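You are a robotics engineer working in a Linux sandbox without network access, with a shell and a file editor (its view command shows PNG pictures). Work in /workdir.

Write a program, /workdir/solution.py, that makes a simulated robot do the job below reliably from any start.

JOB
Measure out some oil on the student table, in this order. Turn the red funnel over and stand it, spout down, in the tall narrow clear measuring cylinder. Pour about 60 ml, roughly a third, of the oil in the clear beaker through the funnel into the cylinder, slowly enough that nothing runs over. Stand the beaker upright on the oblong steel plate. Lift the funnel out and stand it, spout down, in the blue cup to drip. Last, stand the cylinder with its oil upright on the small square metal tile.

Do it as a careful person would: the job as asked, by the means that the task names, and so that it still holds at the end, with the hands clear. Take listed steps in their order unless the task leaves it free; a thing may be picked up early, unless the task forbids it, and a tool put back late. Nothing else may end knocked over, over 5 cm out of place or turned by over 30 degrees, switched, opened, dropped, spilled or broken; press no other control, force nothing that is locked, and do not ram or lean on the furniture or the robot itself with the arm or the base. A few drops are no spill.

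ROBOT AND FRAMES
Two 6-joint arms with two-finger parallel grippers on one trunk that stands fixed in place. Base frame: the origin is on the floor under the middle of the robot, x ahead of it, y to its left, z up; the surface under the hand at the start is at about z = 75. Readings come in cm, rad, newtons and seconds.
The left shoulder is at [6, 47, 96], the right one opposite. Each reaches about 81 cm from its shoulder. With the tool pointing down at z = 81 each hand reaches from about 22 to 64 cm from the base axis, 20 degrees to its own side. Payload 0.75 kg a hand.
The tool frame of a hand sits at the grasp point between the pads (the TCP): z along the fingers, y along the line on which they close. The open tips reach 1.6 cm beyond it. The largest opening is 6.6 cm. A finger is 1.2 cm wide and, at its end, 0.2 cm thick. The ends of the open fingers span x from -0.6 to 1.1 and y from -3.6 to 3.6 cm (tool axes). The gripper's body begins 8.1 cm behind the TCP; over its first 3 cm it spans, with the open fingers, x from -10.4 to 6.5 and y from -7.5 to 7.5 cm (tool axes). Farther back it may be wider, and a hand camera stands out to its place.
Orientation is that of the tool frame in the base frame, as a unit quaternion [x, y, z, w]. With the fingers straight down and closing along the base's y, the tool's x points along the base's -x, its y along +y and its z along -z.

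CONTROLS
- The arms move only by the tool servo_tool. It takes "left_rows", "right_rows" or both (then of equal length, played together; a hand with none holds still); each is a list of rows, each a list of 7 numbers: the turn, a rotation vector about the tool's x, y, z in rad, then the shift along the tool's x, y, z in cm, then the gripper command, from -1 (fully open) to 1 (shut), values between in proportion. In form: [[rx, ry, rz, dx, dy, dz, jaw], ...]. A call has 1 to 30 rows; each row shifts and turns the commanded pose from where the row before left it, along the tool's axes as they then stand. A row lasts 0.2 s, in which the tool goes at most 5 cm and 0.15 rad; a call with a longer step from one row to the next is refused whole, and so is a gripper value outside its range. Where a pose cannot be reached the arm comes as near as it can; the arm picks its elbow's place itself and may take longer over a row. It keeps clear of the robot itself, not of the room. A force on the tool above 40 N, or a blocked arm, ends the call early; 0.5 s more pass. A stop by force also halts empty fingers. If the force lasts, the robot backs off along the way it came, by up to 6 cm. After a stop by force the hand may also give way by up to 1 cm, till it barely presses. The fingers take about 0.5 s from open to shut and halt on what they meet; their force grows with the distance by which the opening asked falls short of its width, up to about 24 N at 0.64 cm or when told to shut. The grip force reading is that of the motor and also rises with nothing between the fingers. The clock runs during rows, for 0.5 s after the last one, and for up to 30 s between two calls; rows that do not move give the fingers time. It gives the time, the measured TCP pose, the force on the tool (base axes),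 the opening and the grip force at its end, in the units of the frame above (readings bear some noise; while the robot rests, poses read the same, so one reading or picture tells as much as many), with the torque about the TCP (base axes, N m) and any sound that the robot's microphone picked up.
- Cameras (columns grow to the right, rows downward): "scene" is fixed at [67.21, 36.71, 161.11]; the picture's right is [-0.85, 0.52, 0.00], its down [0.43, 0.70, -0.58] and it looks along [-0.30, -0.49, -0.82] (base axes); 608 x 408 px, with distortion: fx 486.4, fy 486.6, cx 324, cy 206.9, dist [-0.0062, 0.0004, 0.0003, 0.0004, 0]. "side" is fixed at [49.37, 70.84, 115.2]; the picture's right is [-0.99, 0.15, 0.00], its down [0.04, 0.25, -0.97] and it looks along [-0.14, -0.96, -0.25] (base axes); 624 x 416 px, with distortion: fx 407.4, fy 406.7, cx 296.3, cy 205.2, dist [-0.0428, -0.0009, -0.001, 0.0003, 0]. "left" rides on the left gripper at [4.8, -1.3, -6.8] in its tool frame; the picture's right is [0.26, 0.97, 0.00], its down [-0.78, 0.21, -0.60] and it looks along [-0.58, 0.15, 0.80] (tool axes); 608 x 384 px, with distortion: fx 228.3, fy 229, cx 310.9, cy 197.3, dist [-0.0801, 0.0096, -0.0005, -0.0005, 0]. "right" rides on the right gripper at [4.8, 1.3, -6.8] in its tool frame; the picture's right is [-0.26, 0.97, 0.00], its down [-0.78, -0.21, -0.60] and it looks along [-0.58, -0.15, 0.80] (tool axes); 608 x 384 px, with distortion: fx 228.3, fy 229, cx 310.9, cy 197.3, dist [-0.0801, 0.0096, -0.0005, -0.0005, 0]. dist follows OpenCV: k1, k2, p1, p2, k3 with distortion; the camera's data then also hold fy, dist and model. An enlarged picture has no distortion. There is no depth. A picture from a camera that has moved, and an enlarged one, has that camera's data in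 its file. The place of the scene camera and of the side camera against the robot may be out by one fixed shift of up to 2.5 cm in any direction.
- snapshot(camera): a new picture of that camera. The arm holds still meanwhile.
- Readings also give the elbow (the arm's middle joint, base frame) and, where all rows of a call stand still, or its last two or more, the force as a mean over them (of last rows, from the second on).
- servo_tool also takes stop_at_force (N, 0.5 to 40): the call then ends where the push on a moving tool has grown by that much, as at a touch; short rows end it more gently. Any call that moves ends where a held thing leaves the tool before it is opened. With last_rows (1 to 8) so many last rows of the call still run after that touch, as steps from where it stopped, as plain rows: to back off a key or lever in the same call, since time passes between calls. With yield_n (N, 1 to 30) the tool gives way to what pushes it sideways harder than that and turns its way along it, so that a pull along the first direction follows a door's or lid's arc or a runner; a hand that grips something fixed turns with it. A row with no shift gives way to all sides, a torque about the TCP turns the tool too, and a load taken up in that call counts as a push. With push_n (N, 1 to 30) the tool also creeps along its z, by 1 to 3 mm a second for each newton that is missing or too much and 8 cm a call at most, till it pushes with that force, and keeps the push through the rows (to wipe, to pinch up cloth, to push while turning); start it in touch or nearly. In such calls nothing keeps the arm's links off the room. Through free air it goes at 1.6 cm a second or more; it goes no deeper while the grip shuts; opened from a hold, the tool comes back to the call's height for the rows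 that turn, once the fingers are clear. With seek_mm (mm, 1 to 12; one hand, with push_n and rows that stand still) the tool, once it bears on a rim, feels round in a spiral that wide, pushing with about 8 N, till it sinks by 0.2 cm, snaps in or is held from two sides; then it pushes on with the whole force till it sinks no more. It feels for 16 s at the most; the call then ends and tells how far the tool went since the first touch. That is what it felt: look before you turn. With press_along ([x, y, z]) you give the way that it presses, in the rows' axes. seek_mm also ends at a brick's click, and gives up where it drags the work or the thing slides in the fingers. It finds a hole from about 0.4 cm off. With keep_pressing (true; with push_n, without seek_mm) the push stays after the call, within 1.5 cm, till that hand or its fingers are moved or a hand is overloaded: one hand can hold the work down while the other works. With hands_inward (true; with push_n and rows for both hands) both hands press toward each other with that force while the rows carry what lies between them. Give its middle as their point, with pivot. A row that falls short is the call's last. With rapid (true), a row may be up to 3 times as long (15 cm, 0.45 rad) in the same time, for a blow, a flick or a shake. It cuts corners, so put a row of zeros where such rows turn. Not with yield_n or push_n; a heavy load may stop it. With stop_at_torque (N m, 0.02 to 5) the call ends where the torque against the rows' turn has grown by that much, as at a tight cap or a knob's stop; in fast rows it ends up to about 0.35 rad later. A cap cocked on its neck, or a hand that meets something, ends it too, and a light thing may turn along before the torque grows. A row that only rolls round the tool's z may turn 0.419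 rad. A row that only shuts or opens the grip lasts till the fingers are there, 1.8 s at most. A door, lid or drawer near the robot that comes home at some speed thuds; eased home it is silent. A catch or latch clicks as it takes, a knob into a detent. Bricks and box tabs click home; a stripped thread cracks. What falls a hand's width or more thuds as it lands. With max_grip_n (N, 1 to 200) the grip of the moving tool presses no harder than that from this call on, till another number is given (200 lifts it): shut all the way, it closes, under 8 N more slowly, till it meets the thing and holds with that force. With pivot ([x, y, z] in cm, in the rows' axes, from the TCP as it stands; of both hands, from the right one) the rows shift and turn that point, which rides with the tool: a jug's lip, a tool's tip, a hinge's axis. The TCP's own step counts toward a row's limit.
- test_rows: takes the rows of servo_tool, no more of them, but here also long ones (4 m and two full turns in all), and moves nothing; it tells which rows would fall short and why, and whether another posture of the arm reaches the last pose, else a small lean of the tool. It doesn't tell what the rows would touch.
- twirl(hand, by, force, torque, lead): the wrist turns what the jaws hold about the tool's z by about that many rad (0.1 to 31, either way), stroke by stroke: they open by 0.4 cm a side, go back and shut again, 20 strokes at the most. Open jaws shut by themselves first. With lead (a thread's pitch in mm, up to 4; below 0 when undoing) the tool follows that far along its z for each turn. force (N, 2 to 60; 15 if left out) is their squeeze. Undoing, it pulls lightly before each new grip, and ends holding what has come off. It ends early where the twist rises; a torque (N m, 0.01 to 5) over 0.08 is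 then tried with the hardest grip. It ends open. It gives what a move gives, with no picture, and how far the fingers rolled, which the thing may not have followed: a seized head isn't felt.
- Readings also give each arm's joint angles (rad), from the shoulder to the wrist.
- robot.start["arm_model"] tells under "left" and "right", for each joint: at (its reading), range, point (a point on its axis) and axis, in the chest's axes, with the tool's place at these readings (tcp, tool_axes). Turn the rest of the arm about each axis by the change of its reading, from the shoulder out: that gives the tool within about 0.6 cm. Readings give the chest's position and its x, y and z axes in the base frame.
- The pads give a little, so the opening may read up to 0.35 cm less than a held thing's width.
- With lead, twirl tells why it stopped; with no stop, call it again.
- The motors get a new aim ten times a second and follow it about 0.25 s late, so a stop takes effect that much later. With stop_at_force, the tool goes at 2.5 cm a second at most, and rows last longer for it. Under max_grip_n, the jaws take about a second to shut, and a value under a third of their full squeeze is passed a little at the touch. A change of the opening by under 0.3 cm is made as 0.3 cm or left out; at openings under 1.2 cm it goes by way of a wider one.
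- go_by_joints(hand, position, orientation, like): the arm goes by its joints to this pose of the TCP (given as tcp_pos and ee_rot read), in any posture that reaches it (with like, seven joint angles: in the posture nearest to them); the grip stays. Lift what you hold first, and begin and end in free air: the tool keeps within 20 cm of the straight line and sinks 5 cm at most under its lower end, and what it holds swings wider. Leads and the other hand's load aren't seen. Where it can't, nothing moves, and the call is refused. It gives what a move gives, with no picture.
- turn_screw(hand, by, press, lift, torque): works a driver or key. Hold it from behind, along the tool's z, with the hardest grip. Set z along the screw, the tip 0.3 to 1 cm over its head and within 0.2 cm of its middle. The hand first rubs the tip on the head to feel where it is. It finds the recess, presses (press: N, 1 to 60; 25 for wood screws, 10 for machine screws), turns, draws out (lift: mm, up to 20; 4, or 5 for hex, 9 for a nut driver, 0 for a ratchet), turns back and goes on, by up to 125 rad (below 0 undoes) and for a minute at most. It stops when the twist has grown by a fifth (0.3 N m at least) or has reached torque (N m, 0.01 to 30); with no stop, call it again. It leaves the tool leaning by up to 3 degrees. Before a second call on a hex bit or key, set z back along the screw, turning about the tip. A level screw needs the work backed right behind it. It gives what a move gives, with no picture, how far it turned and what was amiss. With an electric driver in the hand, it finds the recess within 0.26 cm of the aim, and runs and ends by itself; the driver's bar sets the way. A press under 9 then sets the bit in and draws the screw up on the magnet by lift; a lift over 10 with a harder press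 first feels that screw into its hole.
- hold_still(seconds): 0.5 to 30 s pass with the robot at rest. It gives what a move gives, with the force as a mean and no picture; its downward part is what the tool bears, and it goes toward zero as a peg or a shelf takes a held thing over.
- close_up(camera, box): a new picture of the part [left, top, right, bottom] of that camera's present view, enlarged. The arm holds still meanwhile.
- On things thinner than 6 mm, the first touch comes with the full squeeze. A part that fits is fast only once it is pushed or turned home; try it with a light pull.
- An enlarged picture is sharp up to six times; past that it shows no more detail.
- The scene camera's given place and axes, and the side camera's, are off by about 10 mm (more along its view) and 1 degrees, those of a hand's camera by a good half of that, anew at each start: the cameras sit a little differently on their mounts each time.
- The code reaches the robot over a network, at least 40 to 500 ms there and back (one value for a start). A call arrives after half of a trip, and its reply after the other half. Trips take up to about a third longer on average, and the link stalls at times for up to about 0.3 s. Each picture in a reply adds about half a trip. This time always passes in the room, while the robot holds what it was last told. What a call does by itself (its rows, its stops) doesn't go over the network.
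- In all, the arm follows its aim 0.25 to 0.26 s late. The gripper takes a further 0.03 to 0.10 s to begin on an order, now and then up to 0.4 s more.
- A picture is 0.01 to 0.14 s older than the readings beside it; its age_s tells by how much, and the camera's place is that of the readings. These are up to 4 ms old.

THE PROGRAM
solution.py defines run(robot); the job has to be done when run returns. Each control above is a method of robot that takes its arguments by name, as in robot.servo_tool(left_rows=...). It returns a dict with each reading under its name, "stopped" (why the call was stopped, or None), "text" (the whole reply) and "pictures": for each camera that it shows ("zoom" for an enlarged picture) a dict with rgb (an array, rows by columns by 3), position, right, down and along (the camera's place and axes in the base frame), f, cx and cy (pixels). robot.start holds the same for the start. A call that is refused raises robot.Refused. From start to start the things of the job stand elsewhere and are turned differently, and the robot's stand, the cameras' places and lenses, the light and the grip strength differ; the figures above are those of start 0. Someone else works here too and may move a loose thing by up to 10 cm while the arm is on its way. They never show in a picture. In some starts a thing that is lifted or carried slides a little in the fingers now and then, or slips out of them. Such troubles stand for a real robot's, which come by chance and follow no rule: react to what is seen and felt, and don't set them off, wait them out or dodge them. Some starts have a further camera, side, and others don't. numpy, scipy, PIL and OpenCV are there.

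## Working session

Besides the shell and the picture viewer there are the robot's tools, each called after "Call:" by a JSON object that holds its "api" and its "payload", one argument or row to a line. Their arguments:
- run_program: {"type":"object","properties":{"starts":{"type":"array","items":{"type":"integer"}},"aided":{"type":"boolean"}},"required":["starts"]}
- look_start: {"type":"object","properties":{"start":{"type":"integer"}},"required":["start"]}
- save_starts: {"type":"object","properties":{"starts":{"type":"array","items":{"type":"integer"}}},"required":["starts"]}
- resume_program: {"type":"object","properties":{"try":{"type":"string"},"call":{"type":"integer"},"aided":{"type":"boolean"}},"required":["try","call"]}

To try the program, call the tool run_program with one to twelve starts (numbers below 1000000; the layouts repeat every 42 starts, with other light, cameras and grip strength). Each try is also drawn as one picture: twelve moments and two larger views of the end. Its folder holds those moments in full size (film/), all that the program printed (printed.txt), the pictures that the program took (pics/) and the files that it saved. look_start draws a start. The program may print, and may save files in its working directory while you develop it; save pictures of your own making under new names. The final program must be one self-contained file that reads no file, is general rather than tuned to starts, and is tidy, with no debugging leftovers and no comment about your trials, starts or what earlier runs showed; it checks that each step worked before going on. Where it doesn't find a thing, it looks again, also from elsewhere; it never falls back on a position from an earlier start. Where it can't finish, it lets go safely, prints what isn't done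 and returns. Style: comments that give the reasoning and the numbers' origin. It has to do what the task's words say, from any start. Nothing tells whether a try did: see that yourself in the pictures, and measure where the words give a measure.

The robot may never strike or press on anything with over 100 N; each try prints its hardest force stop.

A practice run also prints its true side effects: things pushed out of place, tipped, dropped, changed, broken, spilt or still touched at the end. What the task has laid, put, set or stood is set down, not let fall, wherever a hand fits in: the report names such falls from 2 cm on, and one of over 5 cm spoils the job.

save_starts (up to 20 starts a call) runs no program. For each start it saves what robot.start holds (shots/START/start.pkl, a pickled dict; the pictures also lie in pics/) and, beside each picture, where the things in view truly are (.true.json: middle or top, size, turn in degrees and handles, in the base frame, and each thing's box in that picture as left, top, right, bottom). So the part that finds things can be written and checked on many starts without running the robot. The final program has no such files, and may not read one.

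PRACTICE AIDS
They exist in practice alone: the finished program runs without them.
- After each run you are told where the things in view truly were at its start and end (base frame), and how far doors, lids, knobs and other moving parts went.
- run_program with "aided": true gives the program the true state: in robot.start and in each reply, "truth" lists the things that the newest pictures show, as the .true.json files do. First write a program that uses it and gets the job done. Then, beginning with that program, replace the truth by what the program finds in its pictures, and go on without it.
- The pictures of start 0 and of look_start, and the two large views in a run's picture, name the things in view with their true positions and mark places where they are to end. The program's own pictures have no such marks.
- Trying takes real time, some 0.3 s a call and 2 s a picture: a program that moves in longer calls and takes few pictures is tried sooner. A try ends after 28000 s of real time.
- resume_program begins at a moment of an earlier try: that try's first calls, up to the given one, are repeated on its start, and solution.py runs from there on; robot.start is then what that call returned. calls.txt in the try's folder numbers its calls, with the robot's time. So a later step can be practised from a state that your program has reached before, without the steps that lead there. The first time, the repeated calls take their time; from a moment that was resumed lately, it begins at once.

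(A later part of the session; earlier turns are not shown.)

```bash
cd /workdir; cat src/p7_job.py
```

```text
# ---------------------------------------------------------------------------
# The job
# ---------------------------------------------------------------------------

HOVER = 7.0  # how far back from a grip the hand stops to look
# How far a thing is raised to come free: the funnel's spout reaches 8.6 cm down into the cup.
LIFT = {"funnel": 10.0, "beaker": 4.5, "cylinder": 4.5}
WANTED = 60.0  # ml
LEVEL_BIAS = 0.07  # gauged against known volumes, the oil's level reads this much too low (1 ml)
POUR_TILTS = np.radians([0, 16, 32, 46, 58, 70])


class Job(Workplace):
    def __init__(self, robot):
        super().__init__(robot)
        self.grips = dict.fromkeys(HANDS, BY_WAIST)  # the kind of grip that each hand last went for
        self.tries = collections.Counter()           # how often each step has been begun
        self.poured = 0.0
        self.pouring_over = False

    # -- rating picks and places, by (wrist bend, grip, heading) --

    def rate_picks(self, planner, name, grips):
        T = planner.things[name] @ HEADINGS @ grips.poses[:, None]
        merit, q = planner.rate(np.stack([grips.backed(T, HOVER), grips.backed(T, 3.0), T, raised(T, LIFT[name] / 2),
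                                          raised(T, LIFT[name])], -3), opening=grips.opening, target=name)
        if grips is BY_RIM:
            merit[..., self.near_tab(bearing(HEADINGS[:, :3, 0]))] = -np.inf
        return merit - grips.penalties[:, None] - 0.2 * np.nan_to_num(travel(q[..., 0, :], planner.start)), q

    def near_tab(self, angles):
        """Whether a pinch at these angles about the funnel's axis would come within 3 cm of its tab."""
        return np.abs(wrap(angles[:, None] - self.world.tab_places())).min(1) < 0.6

    def rate_places(self, hand, name, grips, goal, poses=None):
        """Rates setting a thing down at goal and drawing back; poses stand in for the grips' own."""
        planner = self.planner(hand)
        planner.things[name] = goal
        poses = (grips.poses if poses is None else poses)[:, None]
        T, free = goal @ HEADINGS @ poses, goal @ HEADINGS @ release_pose(grips, poses)
        return planner.rate(np.stack([raised(T, LIFT[name]), raised(T, LIFT[name] / 2), T, grips.backed(free, 3.0),
                                      grips.backed(free, HOVER)], -3), opening=grips.opening, target=name)

    def rate_held_place(self, name, goal):
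        hand = self.world.holder[name]
        merit, q = self.rate_places(hand, name, self.grips[hand], goal, invert(self.world.in_hand(name))[None])
        return merit - 0.7 * np.nan_to_num(travel(q[..., 0, :], self.planner(hand).start)), q

    # -- picking and placing --

    def pick(self, name, grips, outlook):
        """Lifts a thing.  outlook(hand) gives, for each grip, the merit of what is to follow with it."""
        hands = self.free_hands()
        rated = [self.rate_picks(self.planner(hand), name, grips) for hand in hands]
        merits = np.array([merit + np.reshape(outlook(hand), (-1, 1)) for hand, (merit, _) in zip(hands, rated)])
        choices = self.ranked(merits)
        if not choices:
            raise Trouble(f"no hand can get at the {name}")
        which = choices[0][0]
        hand, q = hands[which], rated[which][1]
        (bend, grip, heading), way = self.choose(hand, merits[which], q)
        self.watch(OTHER[hand], self.marks(name), (0.5, 0.9), q[bend, grip, heading, :3], way)
        self.grip(hand, grips.opening)
        self.go_near(hand, way, name, 1.0)
        self.close_in(hand, name, grips, HEADINGS[heading] @ grips.poses[grip])
        self.glide(hand, raised(self.tool(hand), LIFT[name]), 0.2)
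        self.check_hold(name)

    def close_in(self, hand, name, grips, grip):
        """Brings the fingers onto a thing in three steps, aiming anew from a picture before each, and shuts them."""
        world = self.world
        self.grips[hand] = grips
        for back, within in ((4.7, 0.3), (2.4, 0.15)):
            self.confirm([hand], name)
            self.glide(hand, grips.backed(world.pose(name) @ grip, back), settle=within)
        if name == "beaker":  # from this near its oil's height shows well
            world.gauge_beaker([self.view(hand)], 0.6)
        self.look(hand)
        self.glide(hand, world.pose(name) @ grip, 0.12)
        self.grip(hand, 0.0, 5)
        if not grips.widths[0] < self.arms[hand].opening < grips.widths[1]:
            if name not in world.holder:
                world.lost.add(name)
            raise Trouble(f"the {name} is not between the fingers")
        world.hand_over(name, hand)
        world.loosen(name, 0.2 * LOOSE)  # the pads draw it into line
        self.rechecked.discard(name)

    def holds(self, hand):
        """Whether the fingers are shut on something; even the funnel's wall reads 0.2 cm."""
        return self.arms[hand].jaw > 0.99 and self.arms[hand].opening > 0.1

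    def check_hold(self, name, *others):
        """Sees where a thing, which may slide or drop, now sits in the fingers, and that others are in place."""
        hand = self.world.holder[name]
        if not self.holds(hand):
            raise Trouble(f"the {name} has slipped out")
        self.confirm([hand, OTHER[hand]], *others)

    def set_down(self, name, support=None, spot=None):
        """Carries a held thing over its support, or a spot on the table, and sets it down there."""
        world = self.world
        hand = world.holder[name]
        supports = [support] if support else []

        def goal():
            return self.seat(support) if support else spot
        merits, q = self.rate_held_place(name, goal())
        choice, way = self.choose(hand, merits, q)
        heading = HEADINGS[choice[2]]

        def tool_at(height):
            return raised(goal() @ heading @ invert(world.in_hand(name)), height)
        marks = np.vstack([self.marks(name, goal()), *map(self.marks, supports)])
        self.watch(OTHER[hand], marks, (0.4, 0.75), q[choice][:3], way)
        self.go_near(hand, way, support or name, 0.7)
        self.check_hold(name, *supports)
        self.glide(hand, tool_at(LIFT[name]), settle=0.3)
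        self.glide(hand, tool_at(1.5), settle=0.15)
        self.check_hold(name)
        # Heights are known to about 2 mm: a glass is pressed that far home, the funnel settles by itself.
        self.glide(hand, tool_at(0.2 if name == "funnel" else -0.2), 0.08)
        self.let_go(name, goal() @ heading)

    def let_go(self, name, T):
        """Opens on a thing that stands at T, and sees it stay there as the fingers draw back."""
        world = self.world
        hand = world.holder[name]
        grips = self.grips[hand]
        pose = T @ release_pose(grips, invert(T) @ self.tool(hand))
        self.grip(hand, grips.opening, 5)
        world.put(name, T, 0.2 * LOOSE if name == "funnel" else 0.3 * STANDING)
        if grips is BY_FOOT:
            # The open fingers barely clear the beaker.  If it comes along, it is slid back, and they go lower.
            for sink in (0.3, 0.7, 1.1):
                self.glide(hand, raised(pose, -sink), 0.1)
                self.glide(hand, raised(grips.backed(pose, 2.4), -sink), 0.1)
                if name in self.look(OTHER[hand], hand)[0] and length(world.place(name) - T[:3, 3]) < 1.3:
                    break
                world.put(name, T, 0.3 * STANDING)
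            else:
                self.glide(hand, grips.backed(pose, 3.0), 0.1)
        self.glide(hand, grips.backed(pose, HOVER), 0.2)
        self.confirm([OTHER[hand]], name)
        self.grip(hand, FULL_OPENING)

    def move(self, name, grips, support=None, spot=None):
        """Stands a glass on a slab or at a spot."""
        if name not in self.world.holder:
            goal = self.seat(support) if support else spot
            self.pick(name, grips, lambda hand: self.rate_places(hand, name, grips, goal)[0].max((0, 2)))
        self.set_down(name, support, spot)

    def free_spots(self, name):
        """Places on the bare table among the things of the job, where nothing else lies, nearest first."""
        world = self.world
        spots = np.array([[x, y, TABLE] for x in range(28, 60, 2) for y in range(-14, 30, 2)], float)
        things = [other for other in world.anchor if other not in world.holder]
        hull = cv2.convexHull(np.float32(self.first_places + [world.place(other) for other in things])[:, :2].copy())
        room = np.min([distance_to(other, apply(invert(world.pose(other)), spots)) - (2 if other in SLAB else 6)
                       for other in things if other != name], 0)
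        inside = np.array([cv2.pointPolygonTest(hull, tuple(spot[:2]), True) for spot in spots])
        spots = spots[(room > PROFILE[name][0, 1]) & (inside > -3)]
        return at(spots[np.argsort(length(spots - world.place(name)))])

    # -- the funnel --

    def funnel_into(self, vessel):
        """Stands the funnel spout down in a vessel, from wherever and however it lies now."""
        world = self.world

        def seats(hand):
            # A hand that cannot reach the vessel can still pass the funnel on, at a cost.
            return np.maximum(self.rate_places(hand, "funnel", BY_RIM, self.seat(vessel))[0].max((0, 2)), -8)
        if "funnel" not in world.holder:
            if any(self.ranked(self.rate_picks(self.planner(hand), "funnel", BY_RIM)[0]) for hand in HANDS):
                self.pick("funnel", BY_RIM, seats)
            else:
                # On its mouth it offers only the spout, but fingers on the spout cannot enter the
                # vessel, so the other hand will take it over by the rim.
                self.pick("funnel", BY_SPOUT, lambda hand: seats(OTHER[hand]).max())
        for _ in range(2):
            giver = world.holder["funnel"]
            if self.grips[giver] is BY_SPOUT or not self.ranked(self.rate_held_place("funnel", self.seat(vessel))[0]):
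                self.pass_funnel(giver, seats(OTHER[giver]))
        self.set_down("funnel", vessel)

    def pass_funnel(self, giver, outlook):
        """The other hand takes the funnel over by its rim, in the air; outlook holds a merit for each grip."""
        world, taker, rng, count = self.world, OTHER[giver], self.rng, 5000
        give, take, grips = self.planner(giver), self.planner(taker), self.grips[giver]
        take.things.pop("funnel")
        # The funnel is shown mouth up, leaning toward the taker, in the space between the two arms.
        places = rng.uniform([27, -8, 108], [45, 12, 122], (count, 3)) * [1, SIDE[taker], 1]
        toward = bearing(SHOULDER[taker] - places) + rng.uniform(-0.8, 0.8, count)
        lean, spin = rng.uniform(0, 0.9 if grips is BY_SPOUT else 0.3, count), rng.uniform(-np.pi, np.pi, count)
        shown = at(places) @ turn(Z, toward) @ turn(Y, lean) @ turn(X, np.pi) @ turn(Z, spin)
        held = shown @ invert(world.in_hand("funnel"))
        merit_a, qa = give.rate(np.stack([held, grips.backed(held, HOVER)], 1), opening=grips.opening)
        around, which = rng.uniform(-0.9, 0.9, count), rng.integers(len(BY_RIM.poses), size=count)
        pinch = turn(Z, around - spin) @ BY_RIM.poses[which]
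        taken = shown @ pinch
        merit_b, qb = take.rate(np.stack([BY_RIM.backed(taken, HOVER), taken], 1), opening=BY_RIM.opening)
        merit_a -= 0.4 * np.nan_to_num(travel(qa[..., 0, :], give.start))
        merit_b -= 0.4 * np.nan_to_num(travel(qb[..., 0, :], take.start))
        qa, qb = qa[merit_a.argmax(0), np.arange(count)], qb[merit_b.argmax(0), np.arange(count)]
        merits = merit_a.max(0) + merit_b.max(0) + (outlook - BY_RIM.penalties)[which]
        merits -= 3 * np.abs(np.sin(lean) * np.sin(around))  # its weight should not twist the pinch
        merits[self.near_tab(around - spin)] = -np.inf
        for best, in self.ranked(merits):
            if gap_between(give.spheres(qa[best, 0], grips.opening), take.spheres(qb[best, 1], BY_RIM.opening)) > 3:
                break
        else:
            raise Trouble("no way to hand the funnel over")
        self.watch(taker, apply(shown[best], surface_spheres("funnel")[::5, :3]), (0.0, 0.6), [qa[best, 0]])
        self.go(giver, qa[best, 0])
        self.check_hold("funnel")
        self.grip(taker, BY_RIM.opening)
        slid = at(world.place("funnel") - shown[best, :3, 3]) @ shown[best] @ invert(world.pose("funnel"))
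        if length(world.place("funnel") - places[best]) > 3 or length(to_six(slid)[3:]) > 0.25:
            raise Trouble("the funnel has slid in the fingers")
        self.go(taker, qb[best, 0])
        self.close_in(taker, "funnel", BY_RIM, pinch[best])
        self.draw_back(giver)
        self.check_hold("funnel")

    def draw_back(self, hand):
        """Opens a hand and takes it back along the way it came."""
        grips = self.grips[hand]
        self.grip(hand, grips.opening)
        self.glide(hand, grips.backed(self.tool(hand), HOVER))
        self.grip(hand, FULL_OPENING)

    # -- pouring --

    @staticmethod
    def pour_poses(mouth, heading, tilts):
        """Beaker poses that pour along heading (a turn about z) into the funnel whose mouth is at that place."""
        # Slow oil runs back 2 to 3 cm along the glass, so the lip is held only 1 cm short of the
        # axis; and as low as lets the wall, with a finger under it, pass over the rim.
        height = np.minimum(9 * np.cos(tilts), 4.8 / np.tan(np.maximum(tilts, 0.01))) + 2.4
        return at(mouth) @ heading @ shift(-1.0, 0, height) @ turn(Y, tilts) @ shift(-radius("beaker", 9.0), 0, -9.0)

    def rate_pours(self, hand, poses, cylinder):
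        """Merits (bend, grip, twist, heading), postures and twists of pouring into a cylinder with that pose."""
        planner = self.planner(hand)
        funnel = raised(cylinder, FUNNEL_REST["cylinder"]) @ turn(Y, np.pi)
        if not self.rests("funnel", "cylinder"):
            planner.things.update(cylinder=cylinder, funnel=funnel)
        planner.things.pop("beaker", None)
        angles = np.radians([-120, -90, -60, -30, 30, 60, 90, 120])
        beaker, twists = self.pour_poses(funnel[:3, 3], HEADINGS[:, None], POUR_TILTS), turn(Z, angles)
        merit, q = planner.rate(beaker @ (twists @ poses[:, None])[:, :, None, None], opening=6.3)
        gap = planner.gap_to_things(moved_spheres(beaker, surface_spheres("beaker")), ["funnel"]).min(1)
        merit[..., gap < 0.8] = -np.inf
        # Poured by rolling the hand, the oil's weight cannot swing the beaker about the pads.
        return merit - 1.5 * np.abs(np.cos(angles))[:, None], q, twists

    def pouring_hand(self):
        """The hand that has both the beaker and the plate nearer."""
        places = np.array([self.world.place("beaker"), self.world.place("plate")])
        return min(HANDS, key=lambda hand: length(places - SHOULDER[hand]).max())

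    def ease_of_pour(self, place):
        """The merit of pouring into the cylinder if it stands at that place."""
        return self.rate_pours(self.pouring_hand(), BY_FOOT.poses[::2], at(place))[0].max()

    def bring_cylinder_near(self):
        """Stands the cylinder nearer if the hand that serves the beaker and the plate cannot pour into it with ease."""
        place = self.world.place("cylinder")
        held, ease = "cylinder" in self.world.holder, self.ease_of_pour(place)
        if ease > -4.5 and not held:  # below that merit the joints have little room left for corrections
            return
        # Pouring is easy up to 64 cm from the shoulder.
        shoulder = SHOULDER[self.pouring_hand()]
        spots = [T for T in self.free_spots("cylinder") if length((T[:3, 3] - shoulder)[:2]) < 64][:24:2]
        merits = [self.ease_of_pour(T[:3, 3]) - 0.1 * length(T[:3, 3] - place) for T in spots]
        if spots and (held or max(merits) > ease + 0.5):
            self.move("cylinder", BY_WAIST, spot=spots[np.argmax(merits)])

    def pour(self):
        """Takes the beaker over the funnel, with the other hand where it sees the cylinder from the side, and pours."""
        world = self.world
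        cylinder = at(world.place("cylinder"))
        if "beaker" not in world.holder:
            if np.isinf(self.ease_of_pour(world.place("cylinder"))):
                return self.funnel_into("cup")  # out of the way, so that the cylinder can be brought back within reach
            self.pick("beaker", BY_FOOT, lambda hand: self.rate_pours(hand, BY_FOOT.poses, cylinder)[0].max((0, 2, 3))
                      + self.rate_places(hand, "beaker", BY_FOOT, self.seat("plate"))[0].max((0, 2)))
        hand = world.holder["beaker"]
        grip = invert(world.in_hand("beaker"))
        if grip[2, 3] > 4.5:  # it has slid: a finger that near the lip would get into the stream
            return self.put_away()
        facing = turn(Z, -bearing(grip[:3, 2]))
        merits, q, twists = self.rate_pours(hand, (facing @ grip)[None], cylinder)
        choice, way = self.choose(hand, merits - 0.5 * np.nan_to_num(travel(q[..., 0, :], self.planner(hand).start)), q)
        spin, heading = twists[choice[2]] @ facing, HEADINGS[choice[3]]
        foot = self.marks("cylinder")[:4]
        gauge = np.vstack([foot, foot + 7 * UP])
        beaker = self.marks("beaker", self.pour_poses(world.place("funnel"), heading, 0.0))
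        # What matters most to see is the oil's level, so its marks count twice.
        marks = np.vstack([gauge, gauge, self.marks("funnel")[:4], beaker[::2]])
        self.watch(OTHER[hand], marks, (0.25, 0.55), q[choice], way)
        self.go_near(hand, way, "funnel", 0.6)
        self.check_hold("beaker", "funnel", "cylinder")
        self.dose(hand, heading, spin)

    def dose(self, hand, heading, spin):
        """Tips the beaker step by step, while the other hand reads the oil's level in enlarged pictures."""
        world, other, tilt = self.world, OTHER[hand], 0.0

        def tool_at(tilts):
            return self.pour_poses(world.place("funnel"), heading, tilts) @ spin @ invert(world.in_hand("beaker"))

        def tip(goal, pace):
            nonlocal tilt
            path = self.planner(hand).along(tool_at(np.linspace(tilt, goal, 2 + int(abs(goal - tilt) / 0.02))[1:]))
            tilt = goal
            self.follow(hand, path, pace)
        view, foot = self.view(other), self.marks("cylinder")[:4]
        corners = view.project(apply(invert(world.camera(view)), np.vstack([foot - 2 * UP, foot + 11 * UP])))
        box = np.append(np.maximum(corners.min(0) - 8, 0), np.minimum(corners.max(0) + 8, view.rgb.shape[1::-1]))

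        def zoom():
            return self.view(other, self.robot.close_up(camera=other, box=box.astype(int).tolist())["pictures"]["zoom"])
        self.glide(hand, tool_at(0.0), settle=0.3)
        tip(0.4, 0.3)  # even a beaker 0.85 full holds its oil up to here
        before, known, earlier = zoom(), max(world.fill["cylinder"], FLOOR), self.poured
        world.sight([before], "cylinder")
        oil = np.interp(world.fill["beaker"], LEVELS, volumes("beaker")) + earlier

        def note(poured):
            self.poured = poured
            world.fill["cylinder"] = np.interp(poured, volumes("cylinder"), LEVELS) - LEVEL_BIAS
            world.fill["beaker"] = np.interp(oil - poured, volumes("beaker"), LEVELS)

        def measure():
            self.robot.hold_still(seconds=4.0)  # the funnel drains
            note(np.interp(oil_level(world, before, zoom(), known) + LEVEL_BIAS, LEVELS, volumes("cylinder")))
        try:
            # Should the level fail to show, what the tilted beaker can hold ends the pour, 20 ml late.
            least, calibrated = oil - WANTED - 20, False
            while self.poured < WANTED - 3 and beaker_holds(tilt) > max(least, 15) + 1:
                # No step can overshoot: it frees 30 ml at the most, and less than is still missing.
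                left = max(beaker_holds(tilt) - min(30.0, 0.9 * (WANTED - self.poured)), least)
                tilts = np.linspace(1.45, 0.1, 136)
                tip(np.interp(left, beaker_holds(tilts), tilts), 0.1)
                for _ in range(5):
                    last = self.poured
                    measure()
                    if self.poured < last + 3 or self.poured > WANTED - 3:
                        break
                if self.poured > earlier + 8 and not calibrated:  # the first oil shows how far the tilt is off
                    least, calibrated = beaker_holds(tilt) + self.poured - WANTED - 20, True
        finally:
            last, let_out = self.poured, oil - beaker_holds(tilt)
            if self.holds(hand):
                self.glide(hand, tool_at(max(tilt - 0.2, 0.0)), 0.3)
                tilt = max(tilt - 0.2, 0.0)
                tip(0.0, 0.3)
                measure()
        # One reading can be wrong, so the last two are held against what the tilt must have let out.
        note(np.median([last, self.poured, let_out]))
        self.pouring_over = self.poured > last - 10  # else the reading that ended it was the wrong one
        world.gauge_beaker([self.view(hand)], 0.6)

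    # -- the whole --

    def rests(self, name, support):
        """Whether the thing was last seen standing on the slab or in the vessel."""
        world = self.world
        if {name, support} & (world.lost | set(world.holder)):
            return False
        T, seat = world.pose(name), self.seat(support)
        return length(T[:3, 3] - seat[:3, 3]) < (1.4 if support in SLAB else 2.5) and T[2, 2] * seat[2, 2] > 0.9

    def set_up(self):
        if "funnel" not in self.world.holder:
            self.bring_cylinder_near()
        self.funnel_into("cylinder")

    def steps_left(self):
        """What is still to do, in its order: the words, the things it may have in hand, and what does it."""
        steps = [
            (self.pouring_over or self.rests("funnel", "cylinder"),
             "stand the funnel in the cylinder", {"funnel", "cylinder"}, self.set_up),
            (self.pouring_over, "pour the oil", {"beaker"}, self.pour),
            (self.rests("beaker", "plate"),
             "stand the beaker on the plate", {"beaker"}, lambda: self.move("beaker", BY_FOOT, "plate")),
            (self.rests("funnel", "cup"), "stand the funnel in the cup", {"funnel"}, lambda: self.funnel_into("cup")),
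            (self.rests("cylinder", "tile"),
             "stand the cylinder on the tile", {"cylinder"}, lambda: self.move("cylinder", BY_WAIST, "tile"))]
        return [step[1:] for step in steps if not step[0]]

    def next_step(self):
        words, things, action = self.steps_left()[0]
        self.whim = 0.4 * self.tries[words]
        self.tries[words] += 1
        # Every fourth try at a step begins from empty hands, since the grip may be what is amiss.
        if set(self.world.holder) - (things if self.tries[words] % 4 else set()):
            self.put_away()
        else:
            action()

    def recover(self):
        """After a trouble: notes what has dropped, draws empty hands back and finds what is lost."""
        world = self.world
        self.sync()
        for name, hand in list(world.holder.items()):
            if not self.holds(hand):
                world.hand_over(name, None)
                world.lost.add(name)
        for hand in self.free_hands():
            planner = self.planner(hand)
            if planner.gap(planner.start) < 1.5:
                self.attempt(lambda: self.draw_back(hand))
            self.grip(hand, FULL_OPENING)
        if world.lost:
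            self.look_around()
        for name in world.holder:
            self.check_hold(name)

    def stand_clear(self):
        """Takes the empty hands up and away, and looks the table over from there."""
        for hand in self.free_hands():
            self.go(hand, overlook(hand, *OVERLOOKS[-1]))
        self.confirm(HANDS)

    def put_away(self):
        """Lets go of whatever is held, at the handiest place where it can stand."""
        world = self.world
        for name, hand in list(world.holder.items()):
            if self.grips[hand] is BY_RIM:
                goals = [(vessel, self.seat(vessel)) for vessel in FUNNEL_REST if vessel not in world.lost]
            else:
                goals = [(None, spot) for spot in self.free_spots(name)[::2]]
            choices = self.ranked(np.array([self.rate_held_place(name, goal)[0].max()
                                            - 0.2 * length(goal[:3, 3] - world.place(name)) for _, goal in goals]))
            if not choices:
                raise Trouble(f"no place to put the {name} down")
            self.set_down(name, *goals[choices[0][0]])

    def attempt(self, action):
        """Tells whether the action went through."""
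        try:
            action()
            return True
        except (Trouble, self.robot.Refused) as trouble:
            print(f"Trouble: {trouble}")
            return False

    def insist(self, action):
        """Tells whether the action went through within four tries, each a little different."""
        for self.whim in (0.0, 0.6, 1.2, 1.8):
            if self.attempt(action):
                return True
        return False

    def work(self):
        """Does the steps in turn, after a trouble from how things stand then; tells whether it got through."""
        calm = self.attempt(self.survey) and not self.world.lost
        for _ in range(20):  # five steps and the last look, with room for over a dozen troubles
            if not (calm or self.insist(self.recover)):
                break
            if self.steps_left():
                calm = self.attempt(self.next_step)
            else:
                calm = self.attempt(self.stand_clear)
                if calm and not self.steps_left():
                    return True
        return False

    def run(self):
        if not self.work():
            self.insist(self.put_away)
            self.insist(self.stand_clear)
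        left = [words for words, _, _ in self.steps_left()]
        if self.pouring_over and abs(self.poured - WANTED) > 10:
            left.append(f"measure out {WANTED:.0f} ml")
        print(f"Poured about {self.poured:.0f} ml.", "Not done: " + "; ".join(left) + "." if left else "All is done.")


def run(robot):
    Job(robot).run()
```

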